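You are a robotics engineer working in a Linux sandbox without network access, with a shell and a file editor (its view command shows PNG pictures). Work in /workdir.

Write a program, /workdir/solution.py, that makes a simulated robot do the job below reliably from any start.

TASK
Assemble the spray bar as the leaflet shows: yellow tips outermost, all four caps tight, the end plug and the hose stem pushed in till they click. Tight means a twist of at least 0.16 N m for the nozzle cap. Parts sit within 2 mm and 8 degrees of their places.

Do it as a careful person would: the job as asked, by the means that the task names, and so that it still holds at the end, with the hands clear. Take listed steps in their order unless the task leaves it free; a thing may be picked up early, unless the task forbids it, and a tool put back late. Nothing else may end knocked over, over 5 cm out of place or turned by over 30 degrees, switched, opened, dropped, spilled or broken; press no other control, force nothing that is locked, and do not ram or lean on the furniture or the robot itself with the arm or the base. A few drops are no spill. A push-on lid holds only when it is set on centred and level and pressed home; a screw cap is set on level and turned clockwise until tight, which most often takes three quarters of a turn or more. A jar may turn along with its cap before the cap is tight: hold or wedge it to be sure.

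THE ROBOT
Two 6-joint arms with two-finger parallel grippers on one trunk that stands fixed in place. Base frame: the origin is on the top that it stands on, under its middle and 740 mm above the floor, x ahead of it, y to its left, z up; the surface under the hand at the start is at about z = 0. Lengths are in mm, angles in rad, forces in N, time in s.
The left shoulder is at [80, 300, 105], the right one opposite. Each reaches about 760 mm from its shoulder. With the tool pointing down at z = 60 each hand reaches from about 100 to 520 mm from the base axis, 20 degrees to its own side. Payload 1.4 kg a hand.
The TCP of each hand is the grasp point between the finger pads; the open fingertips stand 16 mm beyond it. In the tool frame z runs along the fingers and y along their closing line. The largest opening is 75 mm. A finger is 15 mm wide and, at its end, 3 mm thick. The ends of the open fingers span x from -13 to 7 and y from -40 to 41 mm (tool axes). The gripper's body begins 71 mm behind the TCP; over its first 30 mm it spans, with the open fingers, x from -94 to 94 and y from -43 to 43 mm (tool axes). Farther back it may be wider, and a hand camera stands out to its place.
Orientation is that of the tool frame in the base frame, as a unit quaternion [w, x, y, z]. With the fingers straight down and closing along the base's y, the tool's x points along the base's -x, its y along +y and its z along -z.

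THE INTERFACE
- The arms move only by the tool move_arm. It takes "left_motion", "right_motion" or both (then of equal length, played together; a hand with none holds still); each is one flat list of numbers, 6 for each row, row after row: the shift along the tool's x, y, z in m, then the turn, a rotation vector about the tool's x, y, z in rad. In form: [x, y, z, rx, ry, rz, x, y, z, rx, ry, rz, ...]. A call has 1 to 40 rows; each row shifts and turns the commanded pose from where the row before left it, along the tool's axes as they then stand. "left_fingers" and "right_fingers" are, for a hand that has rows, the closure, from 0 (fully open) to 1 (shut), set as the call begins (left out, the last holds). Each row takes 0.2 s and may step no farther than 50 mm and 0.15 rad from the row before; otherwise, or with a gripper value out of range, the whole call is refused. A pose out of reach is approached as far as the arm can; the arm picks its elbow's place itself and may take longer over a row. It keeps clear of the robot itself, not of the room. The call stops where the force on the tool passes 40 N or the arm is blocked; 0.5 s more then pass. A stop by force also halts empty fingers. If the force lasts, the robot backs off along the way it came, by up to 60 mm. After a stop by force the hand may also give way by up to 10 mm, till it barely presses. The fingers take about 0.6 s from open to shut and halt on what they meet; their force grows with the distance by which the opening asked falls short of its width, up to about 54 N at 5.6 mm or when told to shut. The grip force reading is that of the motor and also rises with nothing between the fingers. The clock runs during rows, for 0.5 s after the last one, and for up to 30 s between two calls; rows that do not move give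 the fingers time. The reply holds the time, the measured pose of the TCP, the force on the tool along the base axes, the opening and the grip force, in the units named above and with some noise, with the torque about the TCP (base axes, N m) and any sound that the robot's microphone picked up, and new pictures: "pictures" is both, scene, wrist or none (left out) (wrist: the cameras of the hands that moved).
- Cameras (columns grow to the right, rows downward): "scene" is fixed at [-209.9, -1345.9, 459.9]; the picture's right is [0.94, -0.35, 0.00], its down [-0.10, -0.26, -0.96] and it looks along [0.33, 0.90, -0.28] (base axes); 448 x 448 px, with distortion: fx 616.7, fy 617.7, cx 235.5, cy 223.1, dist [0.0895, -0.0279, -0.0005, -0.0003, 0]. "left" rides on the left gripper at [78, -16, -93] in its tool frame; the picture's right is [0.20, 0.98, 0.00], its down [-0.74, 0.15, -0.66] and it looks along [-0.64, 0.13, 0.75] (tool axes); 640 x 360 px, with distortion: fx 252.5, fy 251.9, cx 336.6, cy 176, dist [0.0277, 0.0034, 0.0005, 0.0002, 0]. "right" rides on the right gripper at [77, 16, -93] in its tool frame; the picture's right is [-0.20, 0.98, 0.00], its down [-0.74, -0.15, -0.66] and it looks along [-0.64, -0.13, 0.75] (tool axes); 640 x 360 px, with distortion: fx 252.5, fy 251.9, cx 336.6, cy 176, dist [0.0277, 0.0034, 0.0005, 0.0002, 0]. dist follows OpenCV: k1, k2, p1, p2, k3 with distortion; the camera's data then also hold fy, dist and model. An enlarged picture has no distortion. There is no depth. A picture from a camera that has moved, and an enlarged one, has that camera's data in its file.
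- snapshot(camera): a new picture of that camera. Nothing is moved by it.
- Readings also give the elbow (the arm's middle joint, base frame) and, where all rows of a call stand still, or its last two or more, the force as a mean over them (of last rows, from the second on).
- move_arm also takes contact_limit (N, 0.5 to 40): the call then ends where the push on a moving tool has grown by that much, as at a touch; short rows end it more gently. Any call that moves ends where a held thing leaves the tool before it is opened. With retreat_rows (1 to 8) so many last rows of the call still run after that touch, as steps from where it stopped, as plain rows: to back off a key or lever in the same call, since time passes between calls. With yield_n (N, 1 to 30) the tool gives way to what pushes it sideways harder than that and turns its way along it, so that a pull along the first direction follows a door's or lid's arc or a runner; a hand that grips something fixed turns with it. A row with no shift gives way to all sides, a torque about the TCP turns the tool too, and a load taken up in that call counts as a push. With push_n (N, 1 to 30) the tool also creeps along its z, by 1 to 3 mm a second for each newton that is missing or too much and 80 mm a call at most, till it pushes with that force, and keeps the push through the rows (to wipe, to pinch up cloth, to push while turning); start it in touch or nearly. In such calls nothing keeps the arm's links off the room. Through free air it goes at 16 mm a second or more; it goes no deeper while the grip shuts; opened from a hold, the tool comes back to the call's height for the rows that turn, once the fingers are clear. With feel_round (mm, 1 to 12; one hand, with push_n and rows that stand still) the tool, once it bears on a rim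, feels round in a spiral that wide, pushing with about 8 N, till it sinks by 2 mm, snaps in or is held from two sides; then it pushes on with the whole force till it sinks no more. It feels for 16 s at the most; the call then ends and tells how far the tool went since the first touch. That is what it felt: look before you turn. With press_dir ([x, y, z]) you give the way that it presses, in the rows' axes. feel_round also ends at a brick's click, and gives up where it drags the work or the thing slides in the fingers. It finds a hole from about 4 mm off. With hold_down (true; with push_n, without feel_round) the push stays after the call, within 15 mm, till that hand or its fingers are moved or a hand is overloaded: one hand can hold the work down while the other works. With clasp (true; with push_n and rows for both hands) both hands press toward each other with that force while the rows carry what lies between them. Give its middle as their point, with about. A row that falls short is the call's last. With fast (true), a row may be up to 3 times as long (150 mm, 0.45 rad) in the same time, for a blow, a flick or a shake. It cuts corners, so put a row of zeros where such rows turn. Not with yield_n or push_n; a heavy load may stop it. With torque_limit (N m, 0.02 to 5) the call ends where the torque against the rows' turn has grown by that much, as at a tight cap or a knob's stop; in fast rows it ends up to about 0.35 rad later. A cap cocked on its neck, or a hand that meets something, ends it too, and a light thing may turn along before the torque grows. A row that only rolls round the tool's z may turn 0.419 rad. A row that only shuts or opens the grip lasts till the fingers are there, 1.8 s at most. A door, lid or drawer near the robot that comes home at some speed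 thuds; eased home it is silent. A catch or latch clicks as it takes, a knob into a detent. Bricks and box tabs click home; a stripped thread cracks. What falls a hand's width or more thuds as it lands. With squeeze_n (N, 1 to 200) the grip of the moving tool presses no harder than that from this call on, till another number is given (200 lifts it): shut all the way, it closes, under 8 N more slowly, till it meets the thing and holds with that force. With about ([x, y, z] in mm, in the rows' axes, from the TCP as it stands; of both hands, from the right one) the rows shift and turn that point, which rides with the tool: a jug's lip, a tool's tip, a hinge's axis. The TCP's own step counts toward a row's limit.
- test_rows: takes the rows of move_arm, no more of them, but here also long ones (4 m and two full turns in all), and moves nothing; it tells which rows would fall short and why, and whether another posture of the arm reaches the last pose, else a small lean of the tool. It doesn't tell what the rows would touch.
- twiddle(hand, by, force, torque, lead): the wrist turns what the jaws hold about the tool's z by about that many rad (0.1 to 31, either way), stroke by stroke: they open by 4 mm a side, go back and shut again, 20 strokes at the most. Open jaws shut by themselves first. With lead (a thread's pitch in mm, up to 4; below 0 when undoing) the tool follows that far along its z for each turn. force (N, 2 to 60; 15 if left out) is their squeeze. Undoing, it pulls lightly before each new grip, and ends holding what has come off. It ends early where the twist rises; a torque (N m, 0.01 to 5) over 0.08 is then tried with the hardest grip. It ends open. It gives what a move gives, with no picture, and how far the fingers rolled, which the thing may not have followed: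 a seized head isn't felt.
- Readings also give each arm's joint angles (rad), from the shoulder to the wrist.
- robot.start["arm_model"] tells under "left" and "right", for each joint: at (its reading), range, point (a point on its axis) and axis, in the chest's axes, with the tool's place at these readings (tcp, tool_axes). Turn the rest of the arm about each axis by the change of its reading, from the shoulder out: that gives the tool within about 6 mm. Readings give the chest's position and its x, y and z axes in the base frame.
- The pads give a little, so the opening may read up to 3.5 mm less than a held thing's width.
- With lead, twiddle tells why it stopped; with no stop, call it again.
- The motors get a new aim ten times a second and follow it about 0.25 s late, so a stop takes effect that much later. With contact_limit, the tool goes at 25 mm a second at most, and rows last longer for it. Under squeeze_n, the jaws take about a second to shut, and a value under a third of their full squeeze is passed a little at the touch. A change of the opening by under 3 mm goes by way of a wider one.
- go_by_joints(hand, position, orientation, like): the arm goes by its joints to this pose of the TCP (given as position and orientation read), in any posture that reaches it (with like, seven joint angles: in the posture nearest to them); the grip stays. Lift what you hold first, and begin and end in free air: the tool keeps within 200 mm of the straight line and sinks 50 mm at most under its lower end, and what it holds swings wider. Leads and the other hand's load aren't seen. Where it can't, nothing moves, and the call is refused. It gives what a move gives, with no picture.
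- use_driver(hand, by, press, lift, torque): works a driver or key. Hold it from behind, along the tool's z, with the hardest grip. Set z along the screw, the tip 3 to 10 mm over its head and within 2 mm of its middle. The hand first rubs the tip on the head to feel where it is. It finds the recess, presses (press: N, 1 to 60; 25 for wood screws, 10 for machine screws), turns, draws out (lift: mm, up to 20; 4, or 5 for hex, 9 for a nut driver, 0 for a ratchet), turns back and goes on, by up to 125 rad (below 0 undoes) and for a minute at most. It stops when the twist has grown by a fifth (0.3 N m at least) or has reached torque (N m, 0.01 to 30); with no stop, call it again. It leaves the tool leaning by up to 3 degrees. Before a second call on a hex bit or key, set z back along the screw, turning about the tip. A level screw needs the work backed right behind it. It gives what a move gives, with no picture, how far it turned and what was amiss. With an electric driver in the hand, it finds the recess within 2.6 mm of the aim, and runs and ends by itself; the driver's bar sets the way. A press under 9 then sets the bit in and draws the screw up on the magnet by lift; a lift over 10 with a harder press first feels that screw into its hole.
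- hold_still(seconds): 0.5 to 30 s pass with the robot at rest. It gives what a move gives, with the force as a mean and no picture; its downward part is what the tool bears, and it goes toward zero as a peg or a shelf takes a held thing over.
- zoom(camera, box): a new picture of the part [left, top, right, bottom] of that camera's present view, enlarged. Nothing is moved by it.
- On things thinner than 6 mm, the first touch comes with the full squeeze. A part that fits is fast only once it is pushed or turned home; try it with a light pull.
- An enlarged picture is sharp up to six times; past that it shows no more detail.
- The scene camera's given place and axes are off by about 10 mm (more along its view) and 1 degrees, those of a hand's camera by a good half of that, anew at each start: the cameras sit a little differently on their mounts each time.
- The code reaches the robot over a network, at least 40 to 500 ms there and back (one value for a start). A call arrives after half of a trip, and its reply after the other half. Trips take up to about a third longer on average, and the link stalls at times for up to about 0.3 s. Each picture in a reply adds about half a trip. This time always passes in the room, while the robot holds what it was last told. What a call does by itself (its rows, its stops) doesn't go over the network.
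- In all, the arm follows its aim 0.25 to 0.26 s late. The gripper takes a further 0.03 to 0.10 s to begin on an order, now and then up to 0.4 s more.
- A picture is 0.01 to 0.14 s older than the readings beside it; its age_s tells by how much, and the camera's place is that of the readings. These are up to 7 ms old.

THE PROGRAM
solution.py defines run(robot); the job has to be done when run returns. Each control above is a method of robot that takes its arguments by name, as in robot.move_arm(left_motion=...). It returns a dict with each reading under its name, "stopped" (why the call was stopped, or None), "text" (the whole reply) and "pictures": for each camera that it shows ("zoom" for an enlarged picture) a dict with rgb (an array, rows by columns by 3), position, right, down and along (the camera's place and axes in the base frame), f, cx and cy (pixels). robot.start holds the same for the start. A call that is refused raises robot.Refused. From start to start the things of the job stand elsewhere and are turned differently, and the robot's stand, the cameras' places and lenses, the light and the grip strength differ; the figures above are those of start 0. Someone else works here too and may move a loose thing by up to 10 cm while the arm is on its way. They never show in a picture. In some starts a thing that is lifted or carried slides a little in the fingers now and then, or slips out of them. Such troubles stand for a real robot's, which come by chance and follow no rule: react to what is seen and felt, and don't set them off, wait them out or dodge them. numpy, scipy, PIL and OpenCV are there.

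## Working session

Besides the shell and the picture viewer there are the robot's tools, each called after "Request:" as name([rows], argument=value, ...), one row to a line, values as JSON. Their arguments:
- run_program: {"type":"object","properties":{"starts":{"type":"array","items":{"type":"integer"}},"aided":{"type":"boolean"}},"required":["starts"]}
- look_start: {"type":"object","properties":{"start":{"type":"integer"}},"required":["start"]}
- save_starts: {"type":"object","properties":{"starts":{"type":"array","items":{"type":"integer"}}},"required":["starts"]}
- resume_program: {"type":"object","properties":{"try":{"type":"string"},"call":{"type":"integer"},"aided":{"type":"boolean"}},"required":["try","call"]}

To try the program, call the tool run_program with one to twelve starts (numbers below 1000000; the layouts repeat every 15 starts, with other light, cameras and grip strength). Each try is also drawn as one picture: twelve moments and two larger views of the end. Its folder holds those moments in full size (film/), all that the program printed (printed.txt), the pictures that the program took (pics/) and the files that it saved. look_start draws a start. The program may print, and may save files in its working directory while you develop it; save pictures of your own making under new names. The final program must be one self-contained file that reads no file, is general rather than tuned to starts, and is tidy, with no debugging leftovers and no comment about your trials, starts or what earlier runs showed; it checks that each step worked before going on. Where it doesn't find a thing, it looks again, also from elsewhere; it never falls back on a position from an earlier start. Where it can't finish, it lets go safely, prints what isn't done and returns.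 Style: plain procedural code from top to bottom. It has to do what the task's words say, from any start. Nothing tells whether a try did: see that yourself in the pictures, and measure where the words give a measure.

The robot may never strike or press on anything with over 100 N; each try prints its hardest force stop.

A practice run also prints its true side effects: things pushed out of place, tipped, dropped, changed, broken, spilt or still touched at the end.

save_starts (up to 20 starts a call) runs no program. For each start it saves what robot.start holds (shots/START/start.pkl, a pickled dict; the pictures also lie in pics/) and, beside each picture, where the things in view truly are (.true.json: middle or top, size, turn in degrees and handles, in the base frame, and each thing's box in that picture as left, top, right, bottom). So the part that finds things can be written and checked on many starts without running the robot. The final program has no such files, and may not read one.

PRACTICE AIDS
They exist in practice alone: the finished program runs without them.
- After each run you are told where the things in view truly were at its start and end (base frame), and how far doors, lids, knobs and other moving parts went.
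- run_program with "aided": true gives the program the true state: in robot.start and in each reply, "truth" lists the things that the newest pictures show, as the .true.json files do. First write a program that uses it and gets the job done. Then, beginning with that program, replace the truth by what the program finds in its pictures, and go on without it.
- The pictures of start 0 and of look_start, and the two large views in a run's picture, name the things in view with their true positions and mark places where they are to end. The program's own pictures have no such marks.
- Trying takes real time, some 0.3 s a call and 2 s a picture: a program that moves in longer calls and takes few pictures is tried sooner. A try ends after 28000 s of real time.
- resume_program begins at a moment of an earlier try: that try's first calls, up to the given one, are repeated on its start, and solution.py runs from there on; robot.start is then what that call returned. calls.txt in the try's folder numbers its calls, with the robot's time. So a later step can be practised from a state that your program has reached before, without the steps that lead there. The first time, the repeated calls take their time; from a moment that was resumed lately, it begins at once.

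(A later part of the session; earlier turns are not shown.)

Request:
run_program(starts=[233,234,235,236,237,238,239,240,241,242,243,247])

```text
start 233: the program ran to its end; ended at 1478 s after 681 calls; force stops 0; side effects: none; picture: runs/068_start233/film.png
truly, at the start (base frame, mm): tip filter middle [184.0, -193.0, 7.0], turned 115.0 degrees; tip filter middle [382.0, 28.0, 15.0], turned 156.0 degrees; spray tip middle [135.0, -60.0, 11.0], turned -100.0 degrees; tip filter middle [278.0, -143.0, 15.0], turned -84.0 degrees; spray tip middle [415.0, -98.0, 11.0], turned 131.0 degrees; tip filter middle [380.0, -352.0, 15.0], turned 16.0 degrees; spray tip middle [405.0, -230.0, 11.0], turned -157.0 degrees; nozzle cap middle [520.0, 98.0, 11.0], turned -179.0 degrees; nozzle cap middle [287.0, -13.0, 11.0], turned -161.0 degrees; nozzle cap middle [348.0, -463.0, 11.0], turned 77.0 degrees; nozzle cap middle [45.0, -450.0, 11.0], turned 123.0 degrees; end plug middle [268.0, 127.0, 10.0], turned -92.0 degrees; hose stem middle [292.0, -549.0, 10.0], turned 166.0 degrees; spray bar leaflet middle [581.0, -223.0, 133.0], turned -96.0 degrees
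truly, at the end (base frame, mm): spray tip middle [340.0, -93.0, 89.0], turned 113.0 degrees; spray tip middle [340.0, -171.0, 89.0], turned -160.0 degrees; spray tip middle [340.0, -249.0, 89.0], turned 175.0 degrees; spray tip middle [339.0, -327.0, 89.0], turned -69.0 degrees; nozzle cap middle [340.0, -93.0, 79.0], turned -60.0 degrees; nozzle cap middle [340.0, -171.0, 79.0], turned -148.0 degrees; nozzle cap middle [340.0, -327.0, 79.0], turned -22.0 degrees; nozzle cap middle [340.0, -249.0, 79.0], turned -179.0 degrees; end plug middle [340.0, -40.0, 40.0], turned 180.0 degrees; hose stem middle [340.0, -389.0, 40.0], turned 179.0 degrees; clear strainer dome middle [230.0, -910.0, 29.0], turned -90.0 degrees; clogged screen middle [410.0, -890.0, 25.0], turned -90.0 degrees
The spray bar is assembled.

start 234: the program ran to its end; ended at 1213 s after 564 calls; force stops 0; side effects: none; picture: runs/068_start234/film.png
truly, at the start (base frame, mm): tip filter middle [296.0, 340.0, 15.0], turned 38.0 degrees; spray tip middle [311.0, -222.0, 11.0], turned -155.0 degrees; tip filter middle [278.0, 49.0, 15.0], turned -75.0 degrees; spray tip middle [291.0, 114.0, 11.0], turned 89.0 degrees; tip filter middle [117.0, -112.0, 15.0], turned 105.0 degrees; tip filter middle [417.0, 165.0, 15.0], turned 38.0 degrees; spray tip middle [379.0, -335.0, 11.0], turned -128.0 degrees; nozzle cap middle [216.0, 242.0, 11.0], turned 22.0 degrees; nozzle cap middle [395.0, 112.0, 11.0], turned 81.0 degrees; nozzle cap middle [115.0, -39.0, 11.0], turned -108.0 degrees; end plug middle [303.0, 192.0, 10.0], turned -124.0 degrees; hose stem middle [360.0, -251.0, 10.0], turned 119.0 degrees; spray bar leaflet middle [595.0, 48.0, 133.0], turned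 -87.0 degrees
truly, at the end (base frame, mm): spray tip middle [340.0, 58.0, 89.0], turned -110.0 degrees; tip filter middle [340.0, -99.0, 69.0], turned 134.0 degrees; spray tip middle [340.0, -21.0, 89.0], turned 74.0 degrees; spray tip middle [340.0, -99.0, 89.0], turned 32.0 degrees; tip filter middle [340.0, -21.0, 69.0], turned 99.0 degrees; spray tip middle [339.0, -177.0, 89.0], turned -37.0 degrees; nozzle cap middle [340.0, 57.0, 79.0], turned -75.0 degrees; nozzle cap middle [340.0, -21.0, 79.0], turned 143.0 degrees; nozzle cap middle [340.0, -177.0, 79.0], turned -137.0 degrees; nozzle cap middle [340.0, -99.0, 79.0], turned -119.0 degrees; end plug middle [340.0, 110.0, 40.0], turned 93.0 degrees; hose stem middle [340.0, -239.0, 40.0], turned 0.0 degrees; clear strainer dome middle [230.0, -760.0, 29.0], turned -90.0 degrees; blue ring nut middle [320.0, -740.0, 9.0], turned -90.0 degrees; clogged screen middle [410.0, -740.0, 25.0], turned -90.0 degrees
The spray bar is assembled.

start 235: the program ran to its end; ended at 1120 s after 546 calls; force stops 0; side effects: none; picture: runs/068_start235/film.png
truly, at the start (base frame, mm): tip filter middle [263.0, -86.0, 15.0], turned -14.0 degrees; spray tip middle [263.0, 259.0, 11.0], turned 22.0 degrees; tip filter middle [271.0, 57.0, 15.0], turned 143.0 degrees; spray tip middle [389.0, -174.0, 11.0], turned -161.0 degrees; tip filter middle [219.0, 350.0, 15.0], turned -42.0 degrees; spray tip middle [412.0, 147.0, 11.0], turned -125.0 degrees; tip filter middle [161.0, -163.0, 15.0], turned -129.0 degrees; spray tip middle [118.0, -5.0, 11.0], turned -155.0 degrees; nozzle cap middle [197.0, 423.0, 11.0], turned 15.0 degrees; nozzle cap middle [422.0, 212.0, 11.0], turned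 3.0 degrees; nozzle cap middle [427.0, -4.0, 11.0], turned 106.0 degrees; nozzle cap middle [322.0, -325.0, 11.0], turned 158.0 degrees; end plug middle [279.0, 329.0, 10.0], turned -124.0 degrees; hose stem middle [517.0, -218.0, 10.0], turned 107.0 degrees; spray bar leaflet middle [611.0, 84.0, 133.0], turned -90.0 degrees; clogged screen middle [410.0, -640.0, 25.0], turned -90.0 degrees
truly, at the end (base frame, mm): tip filter middle [340.0, 1.0, 69.0], turned 31.0 degrees; spray tip middle [340.0, 157.0, 89.0], turned -24.0 degrees; tip filter middle [340.0, 79.0, 69.0], turned 157.0 degrees; spray tip middle [340.0, 1.0, 89.0], turned -56.0 degrees; spray tip middle [340.0, 80.0, 89.0], turned -94.0 degrees; spray tip middle [339.0, -77.0, 89.0], turned -155.0 degrees; nozzle cap middle [340.0, 157.0, 79.0], turned -14.0 degrees; nozzle cap middle [340.0, 79.0, 79.0], turned -30.0 degrees; nozzle cap middle [340.0, 1.0, 79.0], turned 49.0 degrees; nozzle cap middle [340.0, -77.0, 79.0], turned -93.0 degrees; end plug middle [340.0, 210.0, 40.0], turned 0.0 degrees; hose stem middle [340.0, -139.0, 40.0], turned 180.0 degrees; clear strainer dome middle [230.0, -660.0, 29.0], turned -90.0 degrees; blue ring nut middle [320.0, -640.0, 9.0], turned -90.0 degrees; clogged screen middle [410.0, -640.0, 25.0], turned -90.0 degrees; clean screen middle [230.0, -930.0, 25.0], turned -90.0 degrees
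The spray bar is assembled.

start 236: the program ran to its end; ended at 971 s after 511 calls; force stops 0; side effects: none; picture: runs/068_start236/film.png
truly, at the start (base frame, mm): tip filter middle [272.0, 323.0, 15.0], turned 14.0 degrees; spray tip middle [146.0, 304.0, 11.0], turned 169.0 degrees; tip filter middle [39.0, 583.0, 15.0], turned 95.0 degrees; spray tip middle [237.0, 65.0, 11.0], turned 36.0 degrees; tip filter middle [270.0, 361.0, 15.0], turned -118.0 degrees; tip filter middle [291.0, 150.0, 15.0], turned -106.0 degrees; spray tip middle [255.0, 258.0, 11.0], turned -157.0 degrees; nozzle cap middle [96.0, 631.0, 11.0], turned -12.0 degrees; nozzle cap middle [347.0, 529.0, 11.0], turned -127.0 degrees; nozzle cap middle [67.0, 110.0, 11.0], turned -45.0 degrees; nozzle cap middle [450.0, 34.0, 11.0], turned -67.0 degrees; end plug middle [458.0, 631.0, 10.0], turned -116.0 degrees; hose stem middle [365.0, 76.0, 10.0], turned 146.0 degrees; clogged screen middle [410.0, -340.0, 25.0], turned -90.0 degrees; blue ring nut middle [320.0, -340.0, 9.0], turned -90.0 degrees; spray bar leaflet middle [580.0, 347.0, 133.0], turned -80.0 degrees
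truly, at the end (base frame, mm): tip filter middle [340.0, 301.0, 69.0], turned -62.0 degrees; spray tip middle [340.0, 457.0, 89.0], turned 49.0 degrees; spray tip middle [340.0, 379.0, 89.0], turned 171.0 degrees; tip filter middle [340.0, 379.0, 69.0], turned -27.0 degrees; spray tip middle [340.0, 301.0, 89.0], turned 47.0 degrees; tip filter middle [340.0, 223.0, 69.0], turned -2.0 degrees; spray tip middle [341.0, 223.0, 89.0], turned -127.0 degrees; nozzle cap middle [340.0, 457.0, 79.0], turned -90.0 degrees; nozzle cap middle [340.0, 379.0, 79.0], turned -60.0 degrees; nozzle cap middle [340.0, 301.0, 79.0], turned 3.0 degrees; nozzle cap middle [340.0, 223.0, 79.0], turned -15.0 degrees; end plug middle [340.0, 510.0, 40.0], turned 0.0 degrees; hose stem middle [340.0, 161.0, 40.0], turned 179.0 degrees; clean screen middle [230.0, -630.0, 25.0], turned -90.0 degrees; clear strainer dome middle [230.0, -360.0, 29.0], turned -90.0 degrees; red scrap tray middle [370.0, -690.0, 18.0], turned -90.0 degrees
The spray bar is assembled.

start 237: the program ran to its end; ended at 1124 s after 517 calls; force stops 0; side effects: none; picture: runs/068_start237/film.png
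truly, at the start (base frame, mm): tip filter middle [282.0, 205.0, 15.0], turned -30.0 degrees; spray tip middle [229.0, -93.0, 15.0], turned -100.0 degrees; tip filter middle [274.0, 151.0, 15.0], turned -1.0 degrees; spray tip middle [138.0, -21.0, 11.0], turned 13.0 degrees; tip filter middle [165.0, 46.0, 15.0], turned -36.0 degrees; spray tip middle [402.0, 64.0, 11.0], turned -60.0 degrees; tip filter middle [454.0, -49.0, 15.0], turned 133.0 degrees; spray tip middle [161.0, 250.0, 11.0], turned -22.0 degrees; nozzle cap middle [435.0, 326.0, 11.0], turned -106.0 degrees; nozzle cap middle [440.0, 135.0, 11.0], turned 101.0 degrees; nozzle cap middle [94.0, -115.0, 11.0], turned 40.0 degrees; nozzle cap middle [312.0, -189.0, 11.0], turned -147.0 degrees; end plug middle [355.0, 340.0, 10.0], turned -130.0 degrees; hose stem middle [315.0, -64.0, 10.0], turned 168.0 degrees; clogged screen middle [410.0, -540.0, 25.0], turned -90.0 degrees; spray bar leaflet middle [603.0, 121.0, 133.0], turned -88.0 degrees
truly, at the end (base frame, mm): tip filter middle [340.0, 179.0, 69.0], turned 30.0 degrees; spray tip middle [340.0, 23.0, 89.0], turned -86.0 degrees; tip filter middle [340.0, 257.0, 69.0], turned 101.0 degrees; spray tip middle [340.0, 101.0, 89.0], turned 58.0 degrees; spray tip middle [340.0, 179.0, 89.0], turned -15.0 degrees; tip filter middle [340.0, 23.0, 69.0], turned 149.0 degrees; spray tip middle [340.0, 257.0, 89.0], turned -37.0 degrees; nozzle cap middle [340.0, 257.0, 79.0], turned 150.0 degrees; nozzle cap middle [340.0, 179.0, 79.0], turned 165.0 degrees; nozzle cap middle [340.0, 101.0, 79.0], turned 151.0 degrees; nozzle cap middle [340.0, 23.0, 79.0], turned -105.0 degrees; end plug middle [340.0, 310.0, 40.0], turned 180.0 degrees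; hose stem middle [340.0, -39.0, 40.0], turned 1.0 degrees; clear strainer dome middle [230.0, -560.0, 29.0], turned -90.0 degrees; blue ring nut middle [320.0, -540.0, 9.0], turned -90.0 degrees; clogged screen middle [410.0, -540.0, 25.0], turned -90.0 degrees
The spray bar is assembled.

start 238: the program ran to its end; ended at 1098 s after 515 calls; force stops 0; side effects: none; picture: runs/068_start238/film.png
truly, at the start (base frame, mm): tip filter middle [249.0, 230.0, 15.0], turned 128.0 degrees; spray tip middle [250.0, 34.0, 11.0], turned 143.0 degrees; tip filter middle [318.0, -131.0, 21.0], turned -137.0 degrees; spray tip middle [283.0, -90.0, 11.0], turned 69.0 degrees; tip filter middle [280.0, -203.0, 15.0], turned -91.0 degrees; spray tip middle [165.0, -345.0, 11.0], turned -158.0 degrees; tip filter middle [313.0, 11.0, 15.0], turned 157.0 degrees; spray tip middle [441.0, -335.0, 11.0], turned 58.0 degrees; nozzle cap middle [320.0, 151.0, 11.0], turned 48.0 degrees; nozzle cap middle [369.0, 31.0, 11.0], turned -109.0 degrees; nozzle cap middle [278.0, -397.0, 11.0], turned -99.0 degrees; nozzle cap middle [127.0, -531.0, 11.0], turned 147.0 degrees; end plug middle [416.0, 160.0, 10.0], turned -79.0 degrees; hose stem middle [413.0, -416.0, 10.0], turned 135.0 degrees; spray bar leaflet middle [579.0, -75.0, 133.0], turned -94.0 degrees
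truly, at the end (base frame, mm): tip filter middle [340.0, -43.0, 69.0], turned 67.0 degrees; spray tip middle [340.0, -43.0, 89.0], turned 114.0 degrees; spray tip middle [339.0, -121.0, 89.0], turned 130.0 degrees; spray tip middle [340.0, -199.0, 89.0], turned 8.0 degrees; spray tip middle [340.0, -277.0, 89.0], turned -153.0 degrees; nozzle cap middle [340.0, -43.0, 79.0], turned -41.0 degrees; nozzle cap middle [340.0, -121.0, 79.0], turned -58.0 degrees; nozzle cap middle [340.0, -199.0, 79.0], turned -89.0 degrees; nozzle cap middle [340.0, -277.0, 79.0], turned -119.0 degrees; end plug middle [340.0, 10.0, 40.0], turned 180.0 degrees; hose stem middle [340.0, -339.0, 40.0], turned 1.0 degrees; blue ring nut middle [320.0, -840.0, 9.0], turned -90.0 degrees; clear strainer dome middle [230.0, -860.0, 29.0], turned -90.0 degrees; clogged screen middle [410.0, -840.0, 25.0], turned -90.0 degrees
The spray bar is assembled.

start 239: the program ran to its end; ended at 999 s after 473 calls; force stops 0; side effects: none; picture: runs/068_start239/film.png
truly, at the start (base frame, mm): tip filter middle [274.0, -138.0, 15.0], turned 85.0 degrees; spray tip middle [293.0, -267.0, 11.0], turned 64.0 degrees; tip filter middle [415.0, -338.0, 15.0], turned -112.0 degrees; spray tip middle [473.0, -197.0, 11.0], turned -117.0 degrees; tip filter middle [406.0, -11.0, 15.0], turned -160.0 degrees; tip filter middle [412.0, -192.0, 15.0], turned 108.0 degrees; spray tip middle [396.0, -381.0, 11.0], turned 156.0 degrees; nozzle cap middle [452.0, -77.0, 11.0], turned -89.0 degrees; nozzle cap middle [240.0, 111.0, 11.0], turned 146.0 degrees; nozzle cap middle [392.0, -465.0, 11.0], turned -16.0 degrees; end plug middle [423.0, 66.0, 10.0], turned -146.0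 degrees; hose stem middle [351.0, -547.0, 10.0], turned 124.0 degrees; spray bar leaflet middle [604.0, -208.0, 133.0], turned -90.0 degrees
truly, at the end (base frame, mm): tip filter middle [340.0, -171.0, 69.0], turned 25.0 degrees; spray tip middle [340.0, -93.0, 89.0], turned 153.0 degrees; spray tip middle [339.0, -171.0, 89.0], turned -149.0 degrees; tip filter middle [340.0, -93.0, 69.0], turned -129.0 degrees; spray tip middle [340.0, -249.0, 89.0], turned 90.0 degrees; tip filter middle [340.0, -249.0, 69.0], turned 107.0 degrees; spray tip middle [340.0, -326.0, 89.0], turned -129.0 degrees; nozzle cap middle [340.0, -171.0, 79.0], turned -123.0 degrees; nozzle cap middle [340.0, -93.0, 79.0], turned 45.0 degrees; nozzle cap middle [340.0, -327.0, 79.0], turned -74.0 degrees; nozzle cap middle [340.0, -249.0, 79.0], turned 24.0 degrees; end plug middle [340.0, -40.0, 40.0], turned 180.0 degrees; hose stem middle [340.0, -389.0, 40.0], turned 180.0 degrees; blue ring nut middle [320.0, -890.0, 9.0], turned -90.0 degrees; clear strainer dome middle [230.0, -910.0, 29.0], turned -90.0 degrees; clogged screen middle [410.0, -890.0, 25.0], turned -90.0 degrees
The spray bar is assembled.

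start 240: the program ran to its end; ended at 1401 s after 718 calls; force stops 0; side effects: none; picture: runs/068_start240/film.png
truly, at the start (base frame, mm): tip filter middle [416.0, 106.0, 15.0], turned 86.0 degrees; spray tip middle [258.0, -244.0, 8.0], turned 47.0 degrees; tip filter middle [301.0, -49.0, 15.0], turned -117.0 degrees; spray tip middle [276.0, -568.0, 11.0], turned 135.0 degrees; tip filter middle [432.0, -108.0, 15.0], turned -137.0 degrees; spray tip middle [368.0, -427.0, 11.0], turned 80.0 degrees; tip filter middle [275.0, 15.0, 15.0], turned 47.0 degrees; spray tip middle [259.0, -181.0, 11.0], turned 159.0 degrees; nozzle cap middle [301.0, 205.0, 11.0], turned 19.0 degrees; nozzle cap middle [119.0, -164.0, 11.0], turned 180.0 degrees; nozzle cap middle [163.0, -314.0, 11.0], turned 174.0 degrees; nozzle cap middle [180.0, -172.0, 11.0], turned 14.0 degrees; end plug middle [263.0, 126.0, 10.0], turned -76.0 degrees; hose stem middle [364.0, -552.0, 10.0], turned 170.0 degrees; spray bar leaflet middle [603.0, -139.0, 133.0], turned -86.0 degrees
truly, at the end (base frame, mm): tip filter middle [340.0, -93.0, 69.0], turned 55.0 degrees; spray tip middle [340.0, -327.0, 89.0], turned -174.0 degrees; tip filter middle [340.0, -249.0, 69.0], turned -177.0 degrees; tip filter middle [340.0, -327.0, 69.0], turned -92.0 degrees; tip filter middle [340.0, -171.0, 69.0], turned 141.0 degrees; spray tip middle [339.0, -93.0, 89.0], turned 174.0 degrees; nozzle cap middle [340.0, -93.0, 79.0], turned -166.0 degrees; nozzle cap middle [340.0, -171.0, 79.0], turned 62.0 degrees; nozzle cap middle [340.0, -327.0, 79.0], turned 1.0 degrees; end plug middle [340.0, -40.0, 40.0], turned 0.0 degrees; hose stem middle [340.0, -389.0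, 40.0], turned 0.0 degrees; blue ring nut middle [320.0, -890.0, 9.0], turned -90.0 degrees; clear strainer dome middle [230.0, -910.0, 29.0], turned -90.0 degrees; clogged screen middle [410.0, -890.0, 25.0], turned -90.0 degrees
The spray bar is assembled.

start 241: the program ran to its end; ended at 1211 s after 563 calls; force stops 0; side effects: none; picture: runs/068_start241/film.png
truly, at the start (base frame, mm): tip filter middle [73.0, 42.0, 15.0], turned 158.0 degrees; spray tip middle [197.0, -638.0, 11.0], turned 121.0 degrees; tip filter middle [148.0, -98.0, 15.0], turned 42.0 degrees; spray tip middle [119.0, -432.0, 11.0], turned 53.0 degrees; tip filter middle [167.0, -220.0, 15.0], turned 161.0 degrees; spray tip middle [435.0, -458.0, 11.0], turned -99.0 degrees; tip filter middle [137.0, 26.0, 15.0], turned 61.0 degrees; spray tip middle [148.0, -379.0, 11.0], turned 140.0 degrees; nozzle cap middle [264.0, -109.0, 11.0], turned 123.0 degrees; nozzle cap middle [420.0, -145.0, 11.0], turned -117.0 degrees; nozzle cap middle [433.0, -379.0, 11.0], turned -11.0 degrees; nozzle cap middle [396.0, -509.0, 11.0], turned 155.0 degrees; end plug middle [334.0, -21.0, 10.0], turned -111.0 degrees; hose stem middle [309.0, -577.0, 10.0], turned 139.0 degrees; spray bar leaflet middle [582.0, -248.0, 133.0], turned -88.0 degrees
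truly, at the end (base frame, mm): spray tip middle [340.0, -143.0, 89.0], turned 65.0 degrees; spray tip middle [340.0, -221.0, 89.0], turned -173.0 degrees; spray tip middle [340.0, -299.0, 89.0], turned -143.0 degrees; spray tip middle [340.0, -377.0, 89.0], turned 125.0 degrees; nozzle cap middle [340.0, -143.0, 79.0], turned -166.0 degrees; nozzle cap middle [340.0, -221.0, 79.0], turned 165.0 degrees; nozzle cap middle [340.0, -299.0, 79.0], turned 1.0 degrees; nozzle cap middle [340.0, -377.0, 79.0], turned 165.0 degrees; end plug middle [340.0, -90.0, 40.0], turned 179.0 degrees; hose stem middle [340.0, -439.0, 40.0], turned 6.0 degrees; spray bar leaflet middle [582.0, -248.0, 133.0], turned -88.0 degrees
The spray bar is assembled.

start 242: the program ran to its end; ended at 1157 s after 537 calls; force stops 0; side effects: none; picture: runs/068_start242/film.png
truly, at the start (base frame, mm): tip filter middle [286.0, 68.0, 15.0], turned 149.0 degrees; spray tip middle [338.0, -462.0, 11.0], turned 30.0 degrees; tip filter middle [167.0, -126.0, 15.0], turned 161.0 degrees; spray tip middle [151.0, -210.0, 11.0], turned -129.0 degrees; tip filter middle [368.0, 144.0, 15.0], turned -34.0 degrees; spray tip middle [138.0, -254.0, 11.0], turned -58.0 degrees; tip filter middle [270.0, -250.0, 15.0], turned -134.0 degrees; spray tip middle [280.0, -86.0, 11.0], turned -69.0 degrees; nozzle cap middle [275.0, -142.0, 11.0], turned 82.0 degrees; nozzle cap middle [101.0, -502.0, 11.0], turned -12.0 degrees; nozzle cap middle [269.0, -342.0, 11.0], turned 139.0 degrees; end plug middle [403.0, 8.0, 10.0], turned -105.0 degrees; hose stem middle [332.0, -389.0, 10.0], turned 118.0 degrees; spray bar leaflet middle [566.0, -284.0, 133.0], turned -86.0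 degrees
truly, at the end (base frame, mm): tip filter middle [340.0, -121.0, 69.0], turned 180.0 degrees; tip filter middle [340.0, -199.0, 69.0], turned 11.0 degrees; spray tip middle [340.0, -121.0, 89.0], turned -54.0 degrees; tip filter middle [340.0, -43.0, 69.0], turned -47.0 degrees; spray tip middle [340.0, -43.0, 89.0], turned -174.0 degrees; nozzle cap middle [340.0, -121.0, 79.0], turned -121.0 degrees; nozzle cap middle [340.0, -43.0, 79.0], turned 106.0 degrees; nozzle cap middle [340.0, -199.0, 79.0], turned -149.0 degrees; end plug middle [340.0, 10.0, 40.0], turned 180.0 degrees; hose stem middle [340.0, -339.0, 40.0], turned 1.0 degrees; clear strainer dome middle [230.0, -860.0, 29.0], turned -90.0 degrees; clogged screen middle [410.0, -840.0, 25.0], turned -90.0 degrees; spray bar leaflet middle [566.0, -284.0, 133.0], turned -86.0 degrees
The spray bar is assembled.

start 243: the program ran to its end; ended at 1134 s after 536 calls; force stops 0; side effects: none; picture: runs/068_start243/film.png
truly, at the start (base frame, mm): tip filter middle [307.0, 187.0, 15.0], turned -111.0 degrees; spray tip middle [155.0, 0.0, 11.0], turned 143.0 degrees; tip filter middle [366.0, 112.0, 15.0], turned -59.0 degrees; spray tip middle [277.0, -343.0, 11.0], turned 54.0 degrees; tip filter middle [434.0, -47.0, 15.0], turned -170.0 degrees; spray tip middle [417.0, -137.0, 11.0], turned -57.0 degrees; tip filter middle [7.0, 184.0, 15.0], turned 146.0 degrees; nozzle cap middle [399.0, 166.0, 11.0], turned 71.0 degrees; nozzle cap middle [149.0, 138.0, 11.0], turned 148.0 degrees; nozzle cap middle [423.0, -244.0, 11.0], turned -74.0 degrees; nozzle cap middle [282.0, -52.0, 11.0], turned -47.0 degrees; end plug middle [305.0, 105.0, 10.0], turned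 -119.0 degrees; hose stem middle [323.0, -269.0, 10.0], turned 178.0 degrees; spray bar leaflet middle [589.0, -100.0, 133.0], turned -90.0 degrees
truly, at the end (base frame, mm): spray tip middle [340.0, 56.0, 89.0], turned -142.0 degrees; spray tip middle [340.0, -99.0, 89.0], turned 23.0 degrees; spray tip middle [340.0, -21.0, 89.0], turned 108.0 degrees; spray tip middle [340.0, -177.0, 89.0], turned -55.0 degrees; nozzle cap middle [340.0, 57.0, 79.0], turned 151.0 degrees; nozzle cap middle [340.0, -21.0, 79.0], turned 74.0 degrees; nozzle cap middle [340.0, -177.0, 79.0], turned 97.0 degrees; nozzle cap middle [340.0, -99.0, 79.0], turned -36.0 degrees; end plug middle [340.0, 110.0, 40.0], turned 180.0 degrees; hose stem middle [340.0, -239.0, 40.0], turned 180.0 degrees; clear strainer dome middle [230.0, -760.0, 29.0], turned -90.0 degrees; blue ring nut middle [320.0, -740.0, 9.0], turned -90.0 degrees; clogged screen middle [410.0, -740.0, 25.0], turned -90.0 degrees
The spray bar is assembled.

start 247: the program ran to its end; ended at 1114 s after 531 calls; force stops 0; side effects: none; picture: runs/068_start247/film.png
truly, at the start (base frame, mm): tip filter middle [463.0, -80.0, 15.0], turned -7.0 degrees; spray tip middle [430.0, -232.0, 11.0], turned 43.0 degrees; tip filter middle [274.0, -59.0, 15.0], turned -130.0 degrees; spray tip middle [248.0, 107.0, 11.0], turned 116.0 degrees; tip filter middle [127.0, -110.0, 15.0], turned -11.0 degrees; spray tip middle [293.0, -123.0, 11.0], turned -55.0 degrees; tip filter middle [122.0, 49.0, 15.0], turned -163.0 degrees; spray tip middle [61.0, -151.0, 11.0], turned 108.0 degrees; nozzle cap middle [462.0, 285.0, 11.0], turned -74.0 degrees; nozzle cap middle [163.0, -37.0, 11.0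], turned 130.0 degrees; nozzle cap middle [281.0, -378.0, 11.0], turned -95.0 degrees; nozzle cap middle [510.0, -412.0, 11.0], turned 69.0 degrees; hose stem middle [510.0, -279.0, 10.0], turned 162.0 degrees; spray bar leaflet middle [610.0, -17.0, 133.0], turned -92.0 degrees
truly, at the end (base frame, mm): tip filter middle [340.0, -21.0, 69.0], turned -52.0 degrees; spray tip middle [339.0, -177.0, 89.0], turned 178.0 degrees; tip filter middle [340.0, -177.0, 69.0], turned 156.0 degrees; spray tip middle [340.0, -21.0, 89.0], turned -152.0 degrees; tip filter middle [340.0, -99.0, 69.0], turned -10.0 degrees; spray tip middle [340.0, -100.0, 89.0], turned 79.0 degrees; tip filter middle [340.0, 57.0, 69.0], turned -132.0 degrees; spray tip middle [340.0, 58.0, 89.0], turned 32.0 degrees; nozzle cap middle [340.0, 57.0, 79.0], turned -76.0 degrees; nozzle cap middle [340.0, -21.0, 79.0], turned 91.0 degrees; nozzle cap middle [340.0, -99.0, 79.0], turned -43.0 degrees; nozzle cap middle [340.0, -177.0, 79.0], turned 60.0 degrees; end plug middle [340.0, 110.0, 40.0], turned 180.0 degrees; hose stem middle [340.0, -239.0, 40.0], turned 179.0 degrees; clear strainer dome middle [230.0, -760.0, 29.0], turned -90.0 degrees; blue ring nut middle [320.0, -740.0, 9.0], turned -90.0 degrees
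The spray bar is assembled.
```

```bash
cd /workdir && cat dev/ends.py dev/again.py; python dev/ends.py '068*'; cp /tmp/m.png /tmp/m_ends.png; python dev/again.py '068*'; cp /tmp/m.png /tmp/m_again.png
```

```text
import sys,glob,json,cv2,numpy as np
BAR={0:-210,1:-260,2:-160,3:-60,4:-60,5:-160,6:40,7:-60,8:-210,9:-60,10:40,11:340,12:140,13:-160,14:-210}
rows=[]
for d in sorted(sum([glob.glob('/workdir/runs/'+a) for a in sys.argv[1:]],[]),key=lambda d:int(d.split('start')[-1])):
    s=int(d.split('start')[-1]); by=BAR[s%15]
    seats=[(340,by-179,40)]+[(340,by+y,82) for y in(-117,-39,39,117)]+[(340,by+170,40)]
    last={}
    for f in sorted(glob.glob(d+'/pics/*zoom*.json'),key=lambda f:int(f.split('/')[-1].split('_')[0])):
        j=json.load(open(f)); j=j.get('camera',j) if isinstance(j.get('camera'),dict) else j
        H,W=cv2.imread(f[:-5]+'.png').shape[:2] if 'HW' not in dir() else HW; HW=(H,W)
        ray=np.array(j['right'])*(W/2-j['cx'])/j['f']+np.array(j['down'])*(H/2-j['cy'])/j['f']+np.array(j['along']); ray/=np.linalg.norm(ray)
        v=np.array(seats)-j['position']; off=np.linalg.norm(np.cross(v,ray),axis=1); k=off.argmin()
        if off[k]<26 and np.linalg.norm(v[k])<215: last[k]=f[:-5]+'.png'
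    row=[]
    for k in range(6):
        im=cv2.imread(last[k]) if k in last else np.zeros((360,640,3),np.uint8); h,w=im.shape[:2]
        im=cv2.resize(im[:,int(w*.12):int(w*.88)],(250,185),interpolation=cv2.INTER_AREA)
        cv2.putText(im,f"{s} {['stem','1','2','3','4','plug'][k]} #{last.get(k,'/_').split('/')[-1].split('_')[0]}",(3,14),0,0.5,(255,0,255),1); row.append(im)
    rows.append(np.hstack(row))
cv2.imwrite('/tmp/m.png',np.vstack(rows))
import glob,json,cv2,numpy as np,sys
rows=[]
for d in sorted(sum([glob.glob('/workdir/runs/'+a) for a in sys.argv[1:]],[]),key=lambda d:int(d.split('start')[-1])):
    F=sorted(glob.glob(d+'/pics/*.png'),key=lambda f:int(f.split('/')[-1].split('_')[0]))
    kind=['z' if 'zoom' in f else 'w' for f in F]; runs=[]; 
    for i,k in enumerate(kind):
        if k=='w' and (i==0 or kind[i-1]=='z'): runs.append([i,0])
        if k=='w': runs[-1][1]+=1
    print(d.split('/')[-1],'zooms',kind.count('z'),'wide runs',[(F[i].split('/')[-1][:3],n) for i,n in runs])
    for i,n in runs[1:]:
        Z=[f for f in F[:i] if 'zoom' in f][-3:]; nxt=[f for f in F[i:] if 'zoom' in f][:2]
        row=[]
        for f in ([None]*3+Z)[-3:]+(nxt+[None]*2)[:2]:
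            im=cv2.resize(cv2.imread(f),(300,169),interpolation=cv2.INTER_AREA) if f else np.zeros((169,300,3),np.uint8)
            if f: cv2.putText(im,d.split('start')[-1]+' #'+f.split('/')[-1][:3],(3,14),0,0.5,(255,0,255),1)
            row.append(im)
        rows.append(np.hstack(row))
if rows: cv2.imwrite('/tmp/m.png',np.vstack(rows))
068_start233 zooms 167 wide runs [('000', 39), ('663', 36)]
068_start234 zooms 136 wide runs [('000', 39), ('395', 36)]
068_start235 zooms 137 wide runs [('000', 39), ('398', 36)]
068_start236 zooms 136 wide runs [('000', 39)]
068_start237 zooms 130 wide runs [('000', 39), ('235', 36)]
068_start238 zooms 139 wide runs [('000', 39), ('277', 36)]
068_start239 zooms 136 wide runs [('000', 39)]
068_start240 zooms 175 wide runs [('000', 39), ('063', 36)]
068_start241 zooms 149 wide runs [('000', 39), ('148', 36)]
068_start242 zooms 131 wide runs [('000', 39)]
068_start243 zooms 131 wide runs [('000', 39), ('521', 36)]
068_start247 zooms 141 wide runs [('000', 39)]
```

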